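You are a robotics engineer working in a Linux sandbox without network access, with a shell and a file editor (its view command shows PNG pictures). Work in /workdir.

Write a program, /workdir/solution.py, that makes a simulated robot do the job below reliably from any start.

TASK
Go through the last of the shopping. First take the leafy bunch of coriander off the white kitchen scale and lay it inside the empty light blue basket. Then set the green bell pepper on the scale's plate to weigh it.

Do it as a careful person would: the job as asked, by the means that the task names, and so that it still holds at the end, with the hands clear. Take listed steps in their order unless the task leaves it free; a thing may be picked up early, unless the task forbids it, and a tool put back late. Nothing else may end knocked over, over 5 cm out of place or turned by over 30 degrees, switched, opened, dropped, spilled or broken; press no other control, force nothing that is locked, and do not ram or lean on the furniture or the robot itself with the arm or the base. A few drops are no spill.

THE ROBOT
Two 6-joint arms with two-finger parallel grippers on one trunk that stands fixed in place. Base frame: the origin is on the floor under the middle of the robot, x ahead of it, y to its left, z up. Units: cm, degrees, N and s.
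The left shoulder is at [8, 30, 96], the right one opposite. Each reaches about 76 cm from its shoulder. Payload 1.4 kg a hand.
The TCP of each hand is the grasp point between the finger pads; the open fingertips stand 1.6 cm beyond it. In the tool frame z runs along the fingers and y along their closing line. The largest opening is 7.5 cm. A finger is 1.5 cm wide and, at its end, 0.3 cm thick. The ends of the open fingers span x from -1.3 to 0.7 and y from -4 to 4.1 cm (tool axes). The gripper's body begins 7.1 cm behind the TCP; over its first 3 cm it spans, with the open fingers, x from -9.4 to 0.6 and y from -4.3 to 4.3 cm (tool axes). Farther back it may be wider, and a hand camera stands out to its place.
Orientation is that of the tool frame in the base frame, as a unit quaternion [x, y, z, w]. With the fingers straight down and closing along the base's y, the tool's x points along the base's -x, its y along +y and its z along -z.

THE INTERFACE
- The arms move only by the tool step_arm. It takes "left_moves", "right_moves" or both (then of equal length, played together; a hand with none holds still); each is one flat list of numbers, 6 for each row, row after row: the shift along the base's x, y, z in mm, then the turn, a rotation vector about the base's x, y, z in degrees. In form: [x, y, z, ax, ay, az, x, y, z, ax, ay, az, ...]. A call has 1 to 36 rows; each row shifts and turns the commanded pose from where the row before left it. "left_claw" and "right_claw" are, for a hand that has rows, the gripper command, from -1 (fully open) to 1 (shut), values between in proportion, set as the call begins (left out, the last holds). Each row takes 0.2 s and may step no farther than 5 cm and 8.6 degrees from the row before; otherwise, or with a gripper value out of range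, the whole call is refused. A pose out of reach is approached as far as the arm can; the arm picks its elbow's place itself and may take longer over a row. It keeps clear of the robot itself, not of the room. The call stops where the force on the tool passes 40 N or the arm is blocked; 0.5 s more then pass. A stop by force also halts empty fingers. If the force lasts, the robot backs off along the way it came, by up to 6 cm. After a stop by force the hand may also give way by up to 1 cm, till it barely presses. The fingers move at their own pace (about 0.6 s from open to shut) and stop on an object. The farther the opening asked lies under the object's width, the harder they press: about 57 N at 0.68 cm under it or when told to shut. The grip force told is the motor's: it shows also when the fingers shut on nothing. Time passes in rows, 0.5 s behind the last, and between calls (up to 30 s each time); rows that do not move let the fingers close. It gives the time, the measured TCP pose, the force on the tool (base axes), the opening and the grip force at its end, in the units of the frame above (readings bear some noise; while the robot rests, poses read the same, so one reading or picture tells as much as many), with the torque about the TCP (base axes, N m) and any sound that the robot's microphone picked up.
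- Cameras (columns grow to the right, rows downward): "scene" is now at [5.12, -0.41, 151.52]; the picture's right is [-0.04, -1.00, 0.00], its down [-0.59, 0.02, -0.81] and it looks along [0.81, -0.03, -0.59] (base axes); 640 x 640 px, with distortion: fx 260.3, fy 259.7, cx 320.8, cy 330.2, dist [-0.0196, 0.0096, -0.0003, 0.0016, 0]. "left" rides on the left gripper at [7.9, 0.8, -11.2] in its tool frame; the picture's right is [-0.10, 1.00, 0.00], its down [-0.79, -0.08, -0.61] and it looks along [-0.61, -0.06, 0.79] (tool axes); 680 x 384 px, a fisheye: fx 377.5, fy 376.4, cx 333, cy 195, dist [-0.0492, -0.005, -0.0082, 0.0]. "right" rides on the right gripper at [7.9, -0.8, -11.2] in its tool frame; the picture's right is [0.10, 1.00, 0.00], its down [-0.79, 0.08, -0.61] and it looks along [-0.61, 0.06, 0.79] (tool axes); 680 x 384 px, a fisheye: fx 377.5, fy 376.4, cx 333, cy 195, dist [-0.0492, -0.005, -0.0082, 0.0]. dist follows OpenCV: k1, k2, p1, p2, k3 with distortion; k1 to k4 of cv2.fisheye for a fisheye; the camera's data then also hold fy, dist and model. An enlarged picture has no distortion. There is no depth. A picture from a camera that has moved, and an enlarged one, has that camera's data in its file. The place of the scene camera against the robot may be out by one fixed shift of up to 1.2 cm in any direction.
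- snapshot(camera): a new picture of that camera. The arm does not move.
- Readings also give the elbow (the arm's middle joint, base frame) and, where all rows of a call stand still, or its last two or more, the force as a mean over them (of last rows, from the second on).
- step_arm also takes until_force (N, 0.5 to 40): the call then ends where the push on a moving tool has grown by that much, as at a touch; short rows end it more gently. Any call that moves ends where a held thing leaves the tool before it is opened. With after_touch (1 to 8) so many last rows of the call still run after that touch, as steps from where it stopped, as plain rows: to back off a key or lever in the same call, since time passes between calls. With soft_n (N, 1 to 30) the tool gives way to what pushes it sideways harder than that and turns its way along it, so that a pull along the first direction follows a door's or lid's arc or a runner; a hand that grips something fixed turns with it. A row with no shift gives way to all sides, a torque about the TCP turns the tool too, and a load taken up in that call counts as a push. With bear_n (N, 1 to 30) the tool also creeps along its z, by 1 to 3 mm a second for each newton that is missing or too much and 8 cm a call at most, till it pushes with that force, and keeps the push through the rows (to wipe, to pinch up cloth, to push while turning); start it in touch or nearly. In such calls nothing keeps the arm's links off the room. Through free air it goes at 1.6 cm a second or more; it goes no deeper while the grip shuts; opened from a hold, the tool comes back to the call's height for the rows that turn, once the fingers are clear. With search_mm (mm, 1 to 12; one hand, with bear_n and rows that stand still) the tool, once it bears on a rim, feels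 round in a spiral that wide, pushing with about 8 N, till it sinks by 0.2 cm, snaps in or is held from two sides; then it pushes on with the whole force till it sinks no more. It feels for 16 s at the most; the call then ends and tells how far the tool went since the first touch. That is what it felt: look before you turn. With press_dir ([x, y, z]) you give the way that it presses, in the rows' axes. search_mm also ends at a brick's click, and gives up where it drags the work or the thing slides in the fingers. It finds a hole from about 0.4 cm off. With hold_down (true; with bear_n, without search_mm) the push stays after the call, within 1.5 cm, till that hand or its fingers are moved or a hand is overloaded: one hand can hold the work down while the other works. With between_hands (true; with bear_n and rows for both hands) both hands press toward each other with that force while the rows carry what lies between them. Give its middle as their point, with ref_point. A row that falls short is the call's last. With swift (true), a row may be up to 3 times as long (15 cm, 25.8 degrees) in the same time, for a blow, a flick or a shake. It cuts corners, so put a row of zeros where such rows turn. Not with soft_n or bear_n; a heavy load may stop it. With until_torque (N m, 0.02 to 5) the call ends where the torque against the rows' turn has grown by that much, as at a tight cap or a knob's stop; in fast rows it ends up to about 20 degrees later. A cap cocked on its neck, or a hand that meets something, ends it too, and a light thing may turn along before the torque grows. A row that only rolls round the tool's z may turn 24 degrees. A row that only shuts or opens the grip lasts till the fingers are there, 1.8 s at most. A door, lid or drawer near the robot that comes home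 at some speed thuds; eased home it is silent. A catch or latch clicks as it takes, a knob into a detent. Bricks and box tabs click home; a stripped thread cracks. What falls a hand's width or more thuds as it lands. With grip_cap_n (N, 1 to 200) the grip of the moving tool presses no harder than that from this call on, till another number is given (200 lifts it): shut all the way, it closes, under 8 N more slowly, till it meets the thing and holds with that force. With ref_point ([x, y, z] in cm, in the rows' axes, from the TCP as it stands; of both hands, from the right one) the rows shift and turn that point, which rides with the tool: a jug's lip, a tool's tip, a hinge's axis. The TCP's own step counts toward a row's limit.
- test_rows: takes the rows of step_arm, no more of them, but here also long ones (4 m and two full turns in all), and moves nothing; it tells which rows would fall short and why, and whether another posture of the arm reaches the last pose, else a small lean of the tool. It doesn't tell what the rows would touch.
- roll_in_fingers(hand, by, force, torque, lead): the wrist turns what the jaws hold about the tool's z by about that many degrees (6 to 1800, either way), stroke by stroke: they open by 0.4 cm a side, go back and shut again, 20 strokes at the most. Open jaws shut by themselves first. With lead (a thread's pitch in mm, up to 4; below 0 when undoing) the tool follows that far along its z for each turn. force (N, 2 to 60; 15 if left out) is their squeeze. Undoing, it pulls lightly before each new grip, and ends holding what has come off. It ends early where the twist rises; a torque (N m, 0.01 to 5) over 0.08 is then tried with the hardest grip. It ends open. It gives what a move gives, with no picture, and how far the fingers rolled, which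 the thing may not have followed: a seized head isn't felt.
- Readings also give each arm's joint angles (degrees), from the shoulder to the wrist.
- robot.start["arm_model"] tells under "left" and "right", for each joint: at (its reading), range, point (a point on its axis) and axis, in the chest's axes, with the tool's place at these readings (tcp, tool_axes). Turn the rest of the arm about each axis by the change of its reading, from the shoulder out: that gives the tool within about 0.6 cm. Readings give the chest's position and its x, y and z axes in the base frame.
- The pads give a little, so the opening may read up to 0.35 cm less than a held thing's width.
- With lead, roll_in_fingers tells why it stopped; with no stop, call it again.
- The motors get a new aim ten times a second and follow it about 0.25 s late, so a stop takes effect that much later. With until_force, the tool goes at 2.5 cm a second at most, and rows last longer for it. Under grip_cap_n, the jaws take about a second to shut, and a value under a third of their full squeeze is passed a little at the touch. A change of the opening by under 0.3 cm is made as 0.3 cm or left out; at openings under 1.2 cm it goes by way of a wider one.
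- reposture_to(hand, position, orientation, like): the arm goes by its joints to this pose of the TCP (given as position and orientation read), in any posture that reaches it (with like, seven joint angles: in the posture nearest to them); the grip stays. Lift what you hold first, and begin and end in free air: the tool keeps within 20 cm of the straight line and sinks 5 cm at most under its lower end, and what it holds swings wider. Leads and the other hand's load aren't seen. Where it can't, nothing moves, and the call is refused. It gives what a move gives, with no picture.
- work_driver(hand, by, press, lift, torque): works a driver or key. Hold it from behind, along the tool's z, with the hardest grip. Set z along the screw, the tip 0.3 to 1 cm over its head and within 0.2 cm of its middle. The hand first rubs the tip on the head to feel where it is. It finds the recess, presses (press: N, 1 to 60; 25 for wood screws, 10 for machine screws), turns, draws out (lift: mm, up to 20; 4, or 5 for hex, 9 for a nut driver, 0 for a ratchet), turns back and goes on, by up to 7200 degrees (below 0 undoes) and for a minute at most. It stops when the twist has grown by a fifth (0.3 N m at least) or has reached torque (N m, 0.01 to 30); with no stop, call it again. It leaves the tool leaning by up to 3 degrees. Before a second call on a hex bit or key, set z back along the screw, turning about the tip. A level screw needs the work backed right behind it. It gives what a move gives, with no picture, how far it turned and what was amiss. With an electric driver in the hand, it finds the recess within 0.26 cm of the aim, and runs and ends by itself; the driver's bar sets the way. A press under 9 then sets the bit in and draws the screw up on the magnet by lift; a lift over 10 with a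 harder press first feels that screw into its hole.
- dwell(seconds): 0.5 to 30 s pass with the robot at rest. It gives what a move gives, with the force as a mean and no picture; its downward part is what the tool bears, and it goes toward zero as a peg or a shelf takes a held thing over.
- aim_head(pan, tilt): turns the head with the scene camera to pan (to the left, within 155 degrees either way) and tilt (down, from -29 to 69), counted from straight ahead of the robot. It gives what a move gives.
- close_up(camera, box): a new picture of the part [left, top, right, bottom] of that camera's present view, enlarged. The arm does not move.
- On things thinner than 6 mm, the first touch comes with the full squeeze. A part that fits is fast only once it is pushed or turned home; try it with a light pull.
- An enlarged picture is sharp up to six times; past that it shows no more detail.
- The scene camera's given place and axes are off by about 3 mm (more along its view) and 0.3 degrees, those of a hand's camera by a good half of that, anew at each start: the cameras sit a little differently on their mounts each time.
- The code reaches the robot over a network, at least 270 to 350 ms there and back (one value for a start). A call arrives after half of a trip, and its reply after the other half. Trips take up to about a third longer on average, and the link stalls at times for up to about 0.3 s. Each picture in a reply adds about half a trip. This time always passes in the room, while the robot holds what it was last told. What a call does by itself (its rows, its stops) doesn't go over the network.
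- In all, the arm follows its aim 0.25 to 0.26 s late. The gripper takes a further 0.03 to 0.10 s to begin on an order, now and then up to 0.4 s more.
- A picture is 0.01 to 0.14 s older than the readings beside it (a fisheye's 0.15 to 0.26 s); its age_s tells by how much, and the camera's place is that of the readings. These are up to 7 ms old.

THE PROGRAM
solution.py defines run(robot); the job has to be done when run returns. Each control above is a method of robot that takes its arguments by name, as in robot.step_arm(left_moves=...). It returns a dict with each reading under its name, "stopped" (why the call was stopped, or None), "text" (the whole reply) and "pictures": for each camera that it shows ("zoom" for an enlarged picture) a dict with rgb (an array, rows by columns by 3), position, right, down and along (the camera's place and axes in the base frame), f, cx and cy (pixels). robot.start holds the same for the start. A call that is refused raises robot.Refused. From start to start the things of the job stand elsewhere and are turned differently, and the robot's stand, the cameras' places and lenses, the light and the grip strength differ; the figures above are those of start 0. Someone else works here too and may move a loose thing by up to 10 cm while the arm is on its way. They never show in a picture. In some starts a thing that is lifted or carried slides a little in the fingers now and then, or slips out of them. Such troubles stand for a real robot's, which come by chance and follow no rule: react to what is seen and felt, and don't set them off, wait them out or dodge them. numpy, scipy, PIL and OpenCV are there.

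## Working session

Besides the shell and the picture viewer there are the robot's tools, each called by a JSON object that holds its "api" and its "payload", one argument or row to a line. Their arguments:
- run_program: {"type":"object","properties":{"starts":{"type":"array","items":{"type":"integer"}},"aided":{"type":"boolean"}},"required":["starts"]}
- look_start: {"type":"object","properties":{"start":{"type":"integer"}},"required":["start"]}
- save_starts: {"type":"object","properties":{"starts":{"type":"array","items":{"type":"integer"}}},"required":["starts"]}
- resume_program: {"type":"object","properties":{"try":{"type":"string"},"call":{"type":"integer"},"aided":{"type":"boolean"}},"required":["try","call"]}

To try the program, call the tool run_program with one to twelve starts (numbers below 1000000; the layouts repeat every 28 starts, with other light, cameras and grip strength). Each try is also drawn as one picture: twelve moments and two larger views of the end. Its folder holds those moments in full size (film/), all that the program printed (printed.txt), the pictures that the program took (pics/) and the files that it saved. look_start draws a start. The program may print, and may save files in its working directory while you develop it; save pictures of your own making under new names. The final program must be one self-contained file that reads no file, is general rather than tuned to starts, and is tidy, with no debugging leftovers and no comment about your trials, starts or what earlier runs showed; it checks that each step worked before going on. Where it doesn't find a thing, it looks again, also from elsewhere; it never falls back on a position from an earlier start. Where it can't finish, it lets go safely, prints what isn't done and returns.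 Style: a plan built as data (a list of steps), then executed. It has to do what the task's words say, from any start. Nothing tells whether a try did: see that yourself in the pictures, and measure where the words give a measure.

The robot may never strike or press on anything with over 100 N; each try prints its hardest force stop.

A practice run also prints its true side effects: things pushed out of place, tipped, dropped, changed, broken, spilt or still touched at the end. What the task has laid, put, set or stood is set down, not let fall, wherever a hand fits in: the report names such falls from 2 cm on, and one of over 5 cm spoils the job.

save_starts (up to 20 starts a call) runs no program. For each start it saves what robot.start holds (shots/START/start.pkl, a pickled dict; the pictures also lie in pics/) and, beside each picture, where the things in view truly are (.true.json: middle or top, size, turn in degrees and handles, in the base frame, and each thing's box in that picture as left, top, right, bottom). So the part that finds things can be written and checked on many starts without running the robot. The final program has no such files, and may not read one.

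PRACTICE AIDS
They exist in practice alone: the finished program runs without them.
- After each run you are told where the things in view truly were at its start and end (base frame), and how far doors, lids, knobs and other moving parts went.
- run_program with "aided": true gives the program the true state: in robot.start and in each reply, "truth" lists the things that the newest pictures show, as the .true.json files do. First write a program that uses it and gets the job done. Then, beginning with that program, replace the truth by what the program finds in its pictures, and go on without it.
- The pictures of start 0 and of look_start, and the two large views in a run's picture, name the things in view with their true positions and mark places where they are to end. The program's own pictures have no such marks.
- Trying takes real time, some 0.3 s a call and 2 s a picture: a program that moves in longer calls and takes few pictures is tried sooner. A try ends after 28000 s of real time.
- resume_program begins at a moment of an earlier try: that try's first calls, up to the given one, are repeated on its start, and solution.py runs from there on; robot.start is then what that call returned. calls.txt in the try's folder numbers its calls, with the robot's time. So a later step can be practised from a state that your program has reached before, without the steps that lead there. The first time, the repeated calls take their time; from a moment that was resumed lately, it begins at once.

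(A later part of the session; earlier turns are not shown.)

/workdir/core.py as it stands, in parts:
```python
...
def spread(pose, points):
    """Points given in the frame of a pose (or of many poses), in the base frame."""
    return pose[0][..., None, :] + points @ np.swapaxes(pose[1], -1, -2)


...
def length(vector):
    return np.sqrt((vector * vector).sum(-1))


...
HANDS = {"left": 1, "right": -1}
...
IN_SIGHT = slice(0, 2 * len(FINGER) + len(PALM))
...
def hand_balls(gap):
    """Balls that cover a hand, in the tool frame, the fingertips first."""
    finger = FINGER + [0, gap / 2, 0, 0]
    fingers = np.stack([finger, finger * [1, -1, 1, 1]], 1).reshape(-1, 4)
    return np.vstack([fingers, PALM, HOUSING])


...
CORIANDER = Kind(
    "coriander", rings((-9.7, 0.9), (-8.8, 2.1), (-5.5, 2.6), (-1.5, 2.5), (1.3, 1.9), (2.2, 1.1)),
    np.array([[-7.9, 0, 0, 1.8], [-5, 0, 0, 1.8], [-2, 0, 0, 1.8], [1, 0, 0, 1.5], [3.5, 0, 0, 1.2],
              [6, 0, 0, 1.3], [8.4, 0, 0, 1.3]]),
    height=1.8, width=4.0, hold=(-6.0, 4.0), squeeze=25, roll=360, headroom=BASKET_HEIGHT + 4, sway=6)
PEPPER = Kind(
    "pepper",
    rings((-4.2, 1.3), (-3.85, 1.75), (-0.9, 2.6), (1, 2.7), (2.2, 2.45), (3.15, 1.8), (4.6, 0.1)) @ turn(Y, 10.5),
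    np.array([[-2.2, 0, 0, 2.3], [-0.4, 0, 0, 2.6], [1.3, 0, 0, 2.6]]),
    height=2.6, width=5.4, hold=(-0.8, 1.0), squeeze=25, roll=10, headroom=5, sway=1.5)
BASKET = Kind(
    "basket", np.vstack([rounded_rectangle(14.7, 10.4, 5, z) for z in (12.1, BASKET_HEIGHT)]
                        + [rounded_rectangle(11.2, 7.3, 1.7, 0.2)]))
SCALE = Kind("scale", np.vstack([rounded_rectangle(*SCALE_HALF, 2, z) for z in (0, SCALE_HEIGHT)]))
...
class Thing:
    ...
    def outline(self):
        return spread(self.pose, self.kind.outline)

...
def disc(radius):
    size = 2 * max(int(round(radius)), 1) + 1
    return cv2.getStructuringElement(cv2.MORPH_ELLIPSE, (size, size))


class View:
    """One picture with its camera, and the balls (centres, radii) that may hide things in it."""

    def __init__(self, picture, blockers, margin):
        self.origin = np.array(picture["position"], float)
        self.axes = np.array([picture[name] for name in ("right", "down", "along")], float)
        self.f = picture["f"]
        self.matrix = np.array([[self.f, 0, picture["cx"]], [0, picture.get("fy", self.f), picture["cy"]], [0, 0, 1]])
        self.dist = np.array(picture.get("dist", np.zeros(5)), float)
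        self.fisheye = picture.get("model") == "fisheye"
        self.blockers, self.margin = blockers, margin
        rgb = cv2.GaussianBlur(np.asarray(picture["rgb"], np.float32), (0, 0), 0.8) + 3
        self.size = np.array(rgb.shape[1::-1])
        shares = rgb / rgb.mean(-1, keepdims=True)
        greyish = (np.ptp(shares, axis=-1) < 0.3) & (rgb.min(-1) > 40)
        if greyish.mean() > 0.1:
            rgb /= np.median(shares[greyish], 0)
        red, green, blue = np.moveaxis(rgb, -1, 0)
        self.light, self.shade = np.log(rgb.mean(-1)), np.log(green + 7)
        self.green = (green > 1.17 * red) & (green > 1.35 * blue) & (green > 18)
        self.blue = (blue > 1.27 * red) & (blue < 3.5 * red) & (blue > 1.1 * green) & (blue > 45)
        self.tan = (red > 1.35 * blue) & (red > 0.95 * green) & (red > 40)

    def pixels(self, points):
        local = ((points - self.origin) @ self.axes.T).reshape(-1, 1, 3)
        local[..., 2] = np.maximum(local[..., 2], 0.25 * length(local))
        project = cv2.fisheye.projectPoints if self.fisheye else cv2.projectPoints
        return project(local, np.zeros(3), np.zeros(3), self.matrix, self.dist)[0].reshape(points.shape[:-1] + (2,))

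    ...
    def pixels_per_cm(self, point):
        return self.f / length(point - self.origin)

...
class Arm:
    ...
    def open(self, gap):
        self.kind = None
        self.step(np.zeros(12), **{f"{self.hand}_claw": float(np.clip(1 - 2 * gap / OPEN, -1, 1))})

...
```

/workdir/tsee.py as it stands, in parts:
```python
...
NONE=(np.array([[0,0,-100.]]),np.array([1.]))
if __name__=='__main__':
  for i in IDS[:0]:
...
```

```bash
cd /workdir; cat > lg.sh <<'E'
#!/bin/bash
# lg.sh run_dir [from] [to]
cat runs/$1/log.txt | grep -v "^ *[0-9]* *[0-9.]*     \(left\|right\)" | grep -v "greens\|way clear" | awk -v a=${2:-0} -v b=${3:-9999} '$1>=a && $1<=b' | cut -c1-170
E
chmod +x lg.sh; ./lg.sh 009_start2 0 52; echo; ./lg.sh 009_start23 | grep -v "SURVEY \(scale\|basket\|pep\)"
```

```text
  6  17.5 PRINT Done: raise the hands out of the head camera's way.
 12  24.4 SURVEY scale [58. 19. 86.] 0 p0
 12  24.4 SURVEY basket [ 60.98 -12.77  86.  ] 111 p-0
 12  24.4 SURVEY pepper [62.26 45.86 88.6 ] -59 p-0 ERR [-0.54  1.16  0.  ] -4.7
 12  24.4 SURVEY coriander [60.03 21.17 89.6 ] -88 p-0 ERR [0.03 0.57 0.1 ] 2.2 zspan 3.7
 12  24.4 GRIP left 0 [  9.97 -33.55   5.83  -5.55] 17s
 16  53.6 glance coriander [60.01 21.2  89.6 ] 272 p-0 ERR [0.01 0.6  0.1 ] 2.1 zspan 3.7 misfit 0.19
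 17  53.6 peer left coriander [60.43 19.58 88.73] -89 p0 ERR [ 0.43 -1.02 -0.77] 1.5 zspan 3.7 misfit 0.19  
 19  58.3 peer left coriander [60.37 19.3  87.94] -90 p0 ERR [ 0.37 -1.3  -1.56] 0.4 zspan 3.7 misfit 0.18  
 23  65.3 settled [ 0.02  0.07 -0.52] 0.5 deg [  1.25  60.4   31.58  76.1  -32.16  78.31]
 24  65.3 peer left coriander [60.81 18.33 87.95] -90 p0 ERR [ 0.81 -2.27 -1.55] 0.1 zspan 3.7 misfit 0.21  
 28  72.9 settled [0.15 0.32 1.15] 1.1 deg [ -0.3   59.15  37.21  68.47 -32.2   76.11]
 31  79.5 held left coriander [62.47 18.37 90.56] -74 p8 ERR [ 1.07 -1.53 -1.74] 3.4 zspan 3.6 misfit 0.13  along -5.9
 31  79.5 LAY 35.6 [-0.31 -0.55  0.75  3.2  -5.64]
 31  79.5 MEET (array([ 52.05,  14.34, 113.44]), 0, array([  0.  , -24.72,  99.04,   3.1 ])) 8s
 34  98.5 settled [ 0.02  0.1  -0.23] 0.4 deg [ -7.21  18.48  65.05  46.13 -29.34 -23.18]
 35  98.5 held left coriander [ 57.85  13.05 112.05] -8 p3 ERR [ 2.15 -0.75 -2.15] -0.5 zspan 8.2 misfit 0.12  along -6.0
 38 109.2 peer right None misfit inf guess coriander [ 57.85  13.05 112.05] -8 p3 ERR [ 2.15 -0.75 -2.25] -0.5 zspan 8.1 
 38 109.2 PRINT Trying again: the coriander is not where it was.
 39 118.0 LAY 35.9 [-0.25 -0.63  0.75  8.39 -3.83]
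 39 118.0 MEET (array([ 51.86,  14.27, 113.4 ]), 0, array([  0.  , -24.72,  98.89,   3.1 ])) 8s
 42 130.8 settled [-0.02  0.03 -0.05] 0.1 deg [ -7.33  14.87  71.68  39.62 -29.24 -24.66]
 43 130.8 held left coriander [ 57.71  12.95 112.39] -8 p1 ERR [ 2.31 -0.75 -2.11] -0.8 zspan 8.9 misfit 0.12  along -6.0
 46 141.2 peer right None misfit inf guess coriander [ 57.71  12.95 112.39] -8 p1 ERR [ 2.31 -0.75 -2.21] -0.8 zspan 9.0 
 46 141.2 PRINT Trying again: the coriander is not where it was.
 47 150.1 LAY 35.3 [-0.43 -0.52  0.81 -3.96 -4.73]
 47 150.1 MEET (array([ 51.78,  14.5 , 113.03]), 0, array([  0.  , -24.72,  97.94,   3.1 ])) 7s
 51 163.6 settled [-0.07 -0.   -0.18] 0.4 deg [ -7.09  11.96  78.1   33.73 -28.65 -27.15]
 52 163.6 held left coriander [ 57.7   13.36 111.95] -6 p1 ERR [ 2.5  -0.54 -2.15] 0.2 zspan 9.3 misfit 0.13  along -6.1

  6  16.4 PRINT Done: raise the hands out of the head camera's way.
 14  25.8 SURVEY coriander [56.3  -1.31 89.6 ] -88 p-0 ERR [1.3  0.39 0.1 ] 1.6 zspan 3.7
 14  25.8 GRIP right 180 [-14.49 -37.87  -9.88  -5.5 ] 8s
 18  45.6 glance None misfit 0.11
 19  45.6 peer right coriander [54.52 -1.92 90.52] -98 p0 ERR [-0.48 -0.22  1.02] -8.5 zspan 3.7 misfit 0.27  
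 21  49.8 peer right coriander [53.86 -0.37 91.19] -101 p0 ERR [-1.14  1.33  1.69] -11.4 zspan 3.7 misfit 0.23  
 23  54.0 settled [ 0.01 -0.06  0.14] 0.1 deg [ 34.62  51.55  43.6   49.02   9.58 -29.92]
 24  54.0 peer right coriander [53.67 -0.46 91.5 ] -98 p0 ERR [-1.33  1.24  2.  ] -7.7 zspan 3.7 misfit 0.25  
 28  60.4 settled [-0.02 -0.03 -0.28] 0.4 deg [ 34.24  52.39  48.72  43.12  12.69 -32.82]
 29  65.0 TEXT t: 65.0 | right joints allow a turn about the tool's z of: [150.0, -80.0] | stopped in row 1 (right hand): the held thing left the tool; the commanded pose
 29  65.0 PRINT Trying again: the coriander is not in the right hand.
 38  83.3 SURVEY coriander [55.56 -2.42 89.6 ] 260 p-0 ERR [1.46 0.38 0.1 ] 2.3 zspan 3.7
 38  83.3 GRIP right 180 [ -3.8  -42.87  -3.11  -5.74] 3s
 42  98.1 glance None misfit 0.15
 43  98.1 peer right None misfit 0.15 guess coriander [55.56 -2.42 89.6 ] 260 p-0 ERR [1.46 0.38 0.1 ] 2.3 zspan 3.7 
 43  98.1 PRINT Trying again: the coriander is not where it was.
 52 116.7 SURVEY coriander [55.54 -2.42 89.6 ] 260 p-0 ERR [1.44 0.38 0.1 ] 2.4 zspan 3.7
 52 116.7 GRIP right 180 [ -1.85 -39.99  -6.92  -5.91] 2s
 56 130.9 glance None misfit 0.19
 57 130.9 peer right None misfit 0.19 guess coriander [55.54 -2.42 89.6 ] 260 p-0 ERR [1.44 0.38 0.1 ] 2.4 zspan 3.7 
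 57 130.9 PRINT Trying again: the coriander is not where it was.
 66 149.3 SURVEY coriander [55.56 -2.42 89.6 ] 260 p-0 ERR [1.46 0.38 0.1 ] 2.2 zspan 3.7
 66 149.3 GRIP right 180 [ -9.66 -37.51  -4.51  -4.58] 4s
 70 165.1 glance None misfit 0.13
 71 165.1 peer right coriander [54.38 -2.   88.04] 260 p-0 ERR [ 0.28  0.8  -1.46] 1.8 zspan 3.7 misfit 0.27  
 73 169.4 peer right coriander [54.51 -1.87 88.02] 261 p-0 ERR [ 0.41  0.93 -1.48] 2.6 zspan 3.7 misfit 0.17  
 75 173.6 settled [0.03 0.15 0.09] 0.6 deg [ 29.74  52.15  49.59  44.86  21.42 -36.16]
 76 173.6 peer right coriander [54.71 -1.95 88.65] 259 p-0 ERR [ 0.61  0.85 -0.85] 0.7 zspan 3.7 misfit 0.34  
 80 179.9 settled [ 0.06  0.16 -0.24] 0.3 deg [ 30.21  55.85  48.58  41.51  19.92 -33.5 ]
 83 185.9 held right coriander [53.65 -1.57 91.83] -96 p-6 ERR [ 0.95  0.93 -0.27] 16.2 zspan 3.8 misfit 0.31  along -4.8
 83 185.9 LAY 2.7 [ 0.44  0.08  0.93 -9.48  2.55]
 83 185.9 MEET None 0s
 85 193.4 held right coriander [ 53.99 -20.57 103.58] -135 p10 ERR [ 1.79  0.13 -0.12] 17.9 zspan 9.2 misfit 0.26  along -4.8
 87 195.6 glance basket [ 47.89 -25.03  86.  ] -0 p-0 ERR [ 1.29 -0.03 -0.  ] -0.3 misfit 0.18
 88 195.6 peer right None misfit inf guess basket [ 47.8  -25.03  86.  ] -0 p-0 ERR [ 1.2  -0.03 -0.  ] -0.4 
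 88 195.6 LAY 2.8 [ 0.46  0.03  0.95 -8.52  0.3 ]
 91 205.6 settled [ 0.07 -0.13  0.13] 0.3 deg [  4.1   23.06 106.26   6.78  10.38  -2.51]
 95 212.2 peer right coriander [ 49.46 -24.56  87.02] -167 p-0 ERR [ 1.96  0.44 -1.08] 1.5 zspan 3.7 misfit 0.37  
104 229.4 SURVEY coriander [ 48.41 -25.32  88.2 ] 194 p0 ERR [ 0.91 -0.32  0.1 ] 1.6 zspan 3.7
104 229.4 PRINT Done: lay the coriander in the basket.
104 229.4 GRIP left 180 [  0.32 -30.26  -7.58   1.  ] 3s
108 243.7 glance None misfit inf
109 243.7 peer left pepper [60.21 22.38 88.48] 179 p-0 ERR [ 1.11 -0.62 -0.12] 1.9 misfit 0.09  
111 247.7 peer left pepper [60.08 22.6  88.37] 179 p-0 ERR [ 0.98 -0.4  -0.23] 1.9 misfit 0.11  
115 254.1 settled [-0.05 -0.11 -0.45] 0.5 deg [-5.75 41.08 68.28 40.2  -4.21 -8.2 ]
116 254.1 peer left pepper [60.02 22.62 88.51] 179 p-0 ERR [ 0.92 -0.38 -0.09] 1.9 misfit 0.12  
120 260.7 settled [0.22 0.02 0.32] 1.0 deg [-6.05 43.   69.98 35.2  -3.73 -8.19]
123 266.1 held left pepper [59.66 22.57 90.99] 179 p-2 ERR [ 0.76 -0.33 -0.01] 1.3 misfit 0.12  along 0.5
123 266.1 LAY 0.1 [-0.02  0.03 -0.98  1.41  2.48]
123 266.1 MEET None 0s
125 273.0 held left pepper [56.77 -2.39 93.57] 164 p3 ERR [ 0.57 -0.99  0.27] 2.2 misfit 0.11  along 0.6
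127 275.2 glance scale [54. -4. 86.] 0 p0 ERR [1.  0.2 0. ] 0.0 misfit 0.11
127 275.2 LAY 0.1 [-0.02  0.03 -0.98  1.3   2.26]
132 285.6 settled [ 0.03 -0.04  0.28] 0.3 deg [-33.63  58.05  37.67  49.49   2.47 -19.  ]
136 292.2 peer left pepper [56.26 -4.1  90.66] 164 p-0 ERR [ 0.76 -0.9   0.26] 1.7 misfit 0.13  
145 310.1 SURVEY coriander [ 48.79 -25.33  88.2 ] 194 p-0 ERR [ 1.29 -0.33  0.1 ] 2.1 zspan 3.7
145 310.1 PRINT Done: set the pepper on the scale's plate.
```

```bash
cd /workdir; cat > vw.py <<'E'
"""vw.py run n n n ... : hand/head refind pictures with guess (yellow) and fit (red) outlines"""
import sys,pickle,numpy as np,cv2
import core as C
from core import *
K={k.name:k for k in (CORIANDER,PEPPER,BASKET,SCALE)}
def thing(p): return p and Thing(K[p[0]],*p[1:])
def load(run): return pickle.load(open(f'/workdir/runs/{run}/data.pkl','rb'))
def view(d): return View(d['pic'],d['blockers'],d['margin'])
def draw(d,seen='old',tag=''):
    v=view(d);im=np.ascontiguousarray(d['pic']['rgb']).copy()
    for t,c in ((thing(d['guess']),(255,255,0)),(thing(d['seen']) if seen=='old' else seen,(255,0,0))):
        if t:
            px=v.pixels(t.outline())
            if t.kind is BASKET:
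                for p in px: cv2.circle(im,tuple(int(x) for x in p),2,c,-1)
            else: cv2.polylines(im,[cv2.convexHull(px.astype(np.int32))],True,c,1)
    cv2.putText(im,f"{tag} {d['n']}",(4,16),0,0.55,(255,0,255),2)
    return cv2.resize(im,(600,int(600*im.shape[0]/im.shape[1])),interpolation=cv2.INTER_AREA)
def sheet(ims,cols=3,out='/workdir/view/a.png'):
    rows=[]
    for i in range(0,len(ims),cols):
        r=ims[i:i+cols];h=max(x.shape[0] for x in r)
        r=[np.pad(x,((0,h-x.shape[0]),(0,0),(0,0))) for x in r]+[np.zeros((h,600,3),np.uint8)]*(cols-len(r))
        rows.append(np.hstack(r))
    cv2.imwrite(out,np.vstack(rows)[...,::-1])
if __name__=='__main__':
    ims=[]
    for a in sys.argv[1:]:
        if 'start' in a: run=a;D={d['n']:d for d in load(a)}
        else: ims.append(draw(D[int(a)],tag=run))
    sheet(ims)
E
python3 vw.py 009_start2 17 19 24 31 35 38 009_start23 19 24 43 71 83 88
```

```text
(no output)
```

View /workdir/view/a.png

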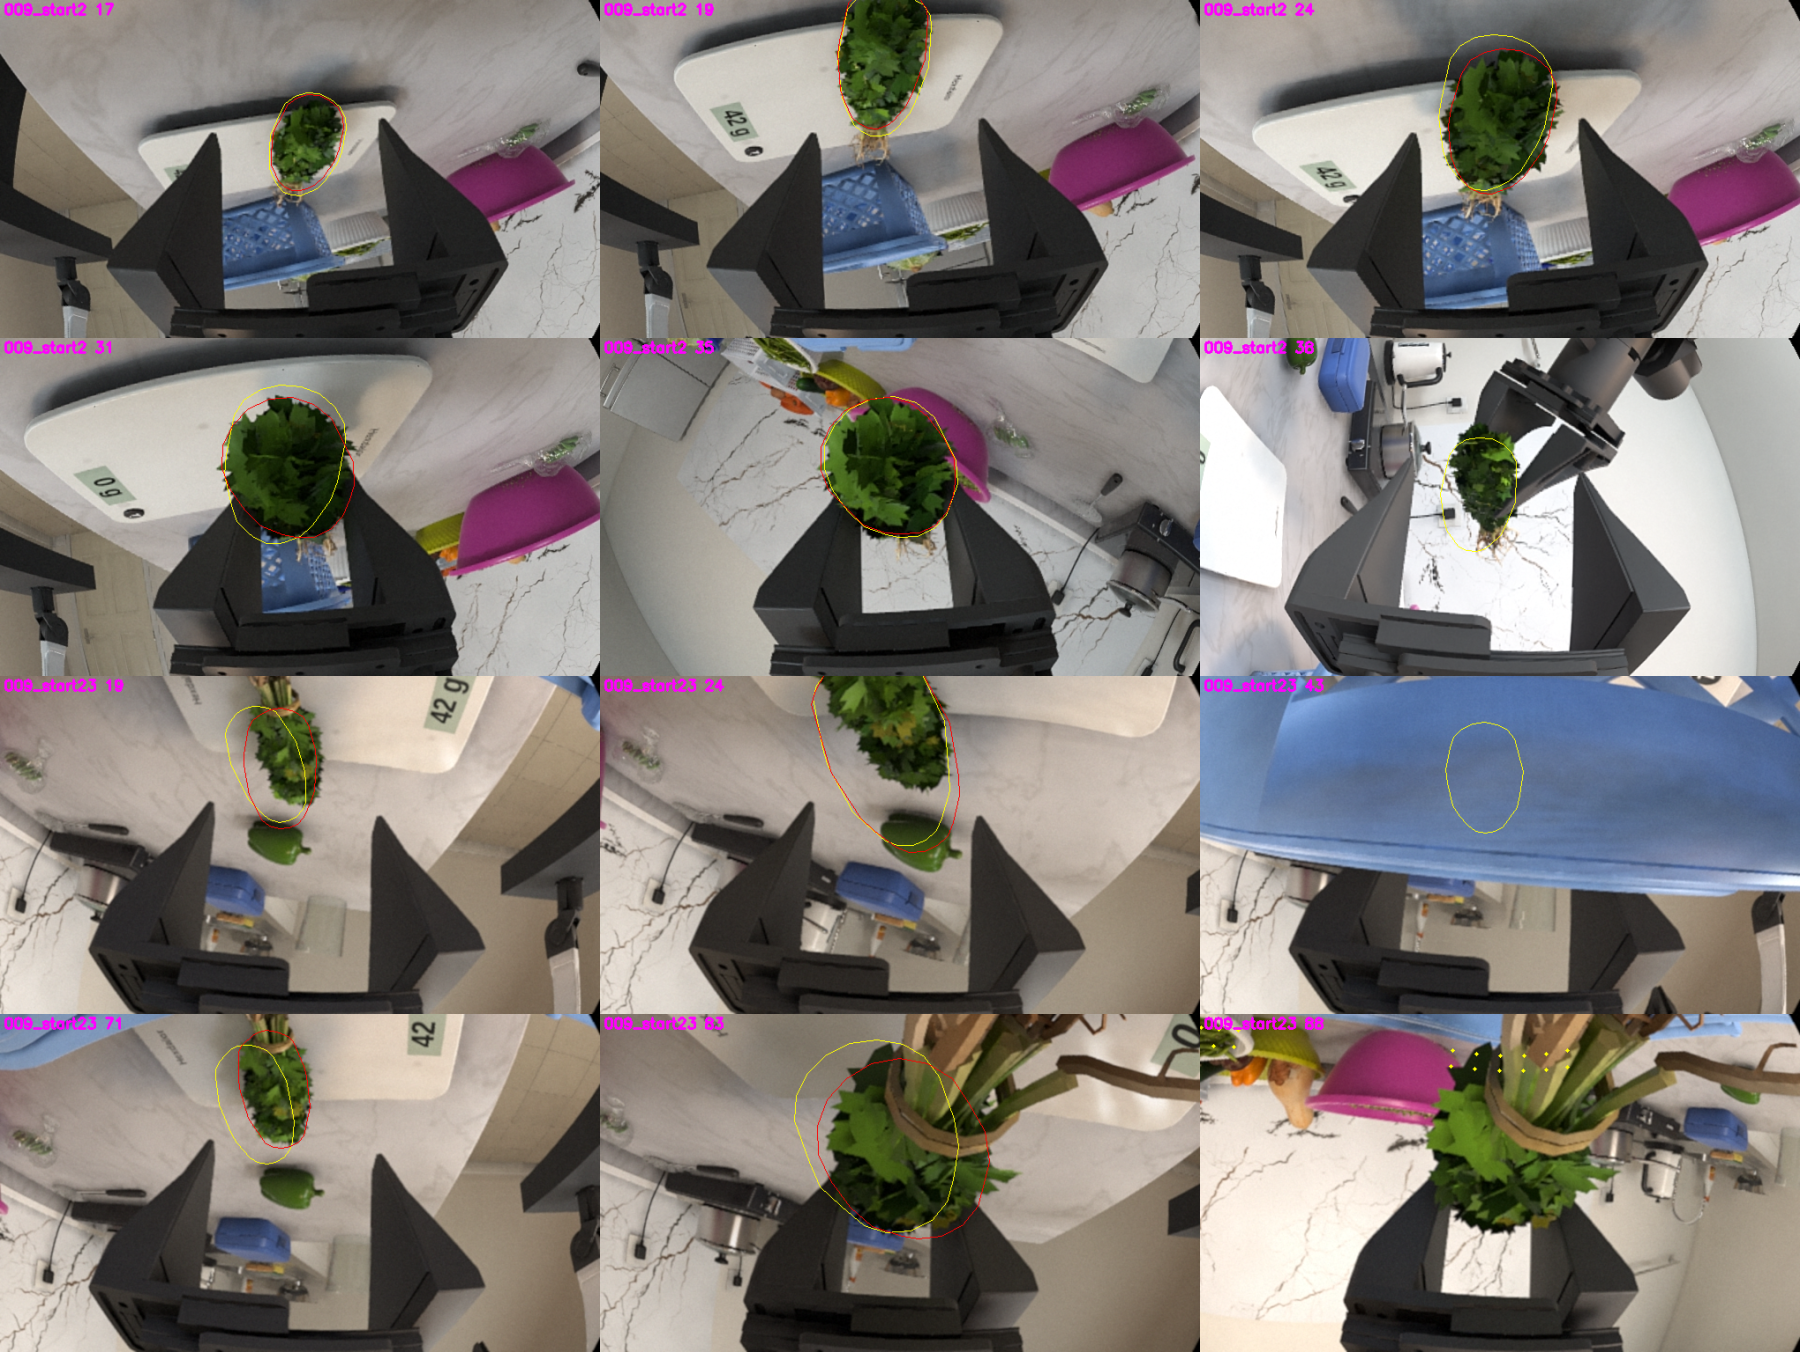

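```bash
cd /workdir; cat > hv.py <<'E'
"""all saved hand pictures with truth, in one format"""
import glob,pickle,numpy as np
from scipy.spatial.transform import Rotation
import core as C
from core import *
NAMES={'coriander':'coriander bunch','pepper':'green pepper','basket':'blue basket','scale':'kitchen scale'}
K={k.name:k for k in (CORIANDER,PEPPER,BASKET,SCALE)}
def pose(d,h): return np.array(d['read'][h+'_position'],float),Rotation.from_quat(d['read'][h+'_orientation']).as_matrix()
def items(pat='*'):
    for f in sorted(glob.glob(f'/workdir/runs/{pat}/data.pkl')):
        run=f.split('/')[-2]
        try: D=pickle.load(open(f,'rb'))
        except Exception as e: continue
        for d in D:
            if 'pic' not in d or d['pic'].get('model')!='fisheye': continue
            h=min(HANDS,key=lambda h:length(pose(d,h)[0]-d['pic']['position']))
            name=d.get('kind') or d['guess'][0];t=d['truth'].get(NAMES[name])
            if not t or name=='basket': continue
            p=pose(d,h);gap=d['read'][h+'_finger_gap'];b=hand_balls(gap)[IN_SIGHT]
            d.update(run=run,hand=h,k=K[name],pose=p,gap=gap,true=Thing(K[name],np.array(t['centre'],float),t['yaw']),span=np.ptp(t['foot_top_z']),own=(spread(p,b[:,:3]),b[:,3]))
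            yield d
E
cat > t4.py <<'E'
from hv import *
from vw import sheet
import cv2,sys
ims=[];S=list(items());print(len(S))
for d in S[int(sys.argv[1])::int(sys.argv[2])][:18]:
    v=View(d['pic'],d['own'],0.3);scale=v.pixels_per_cm(d['true'].centre)
    fine, coarse = (cv2.GaussianBlur(v.shade, (0, 0), cm * scale) for cm in (0.1, 0.2))
    rough = np.abs(fine - coarse) > 0.018
    smooth = (cv2.GaussianBlur((v.green & ~rough).astype(np.float32), (0, 0), 0.6 * scale) > 0.6).astype(np.uint8)
    smooth = cv2.dilate(cv2.morphologyEx(smooth, cv2.MORPH_OPEN, disc(0.8 * scale)), disc(1.3 * scale)) > 0
    im=np.ascontiguousarray(d['pic']['rgb']).copy()
    im[v.green&smooth]=(255,0,0);im[v.green&~smooth&rough]=(0,255,0);im[v.green&~smooth&~rough]=(0,130,0)
    cv2.putText(im,f"{d['run']} {d['n']}",(4,16),0,0.55,(255,0,255),2)
    ims.append(cv2.resize(im,(600,339),interpolation=cv2.INTER_AREA))
sheet(ims)
E
python3 t4.py 1 7
```

```text
Traceback (most recent call last):
  File "/workdir/t4.py", line 4, in <module>
    ims=[];S=list(items());print(len(S))
             ~~~~^^^^^^^^^
  File "/workdir/hv.py", line 16, in items
    h=min(HANDS,key=lambda h:length(pose(d,h)[0]-d['pic']['position']))
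  File "/workdir/hv.py", line 16, in <lambda>
    h=min(HANDS,key=lambda h:length(pose(d,h)[0]-d['pic']['position']))
                                    ~~~~^^^^^
  File "/workdir/hv.py", line 8, in pose
    def pose(d,h): return np.array(d['read'][h+'_position'],float),Rotation.from_quat(d['read'][h+'_orientation']).as_matrix()
                                   ~~~~~~~~~^^^^^^^^^^^^^^^
KeyError: 'left_position'
```

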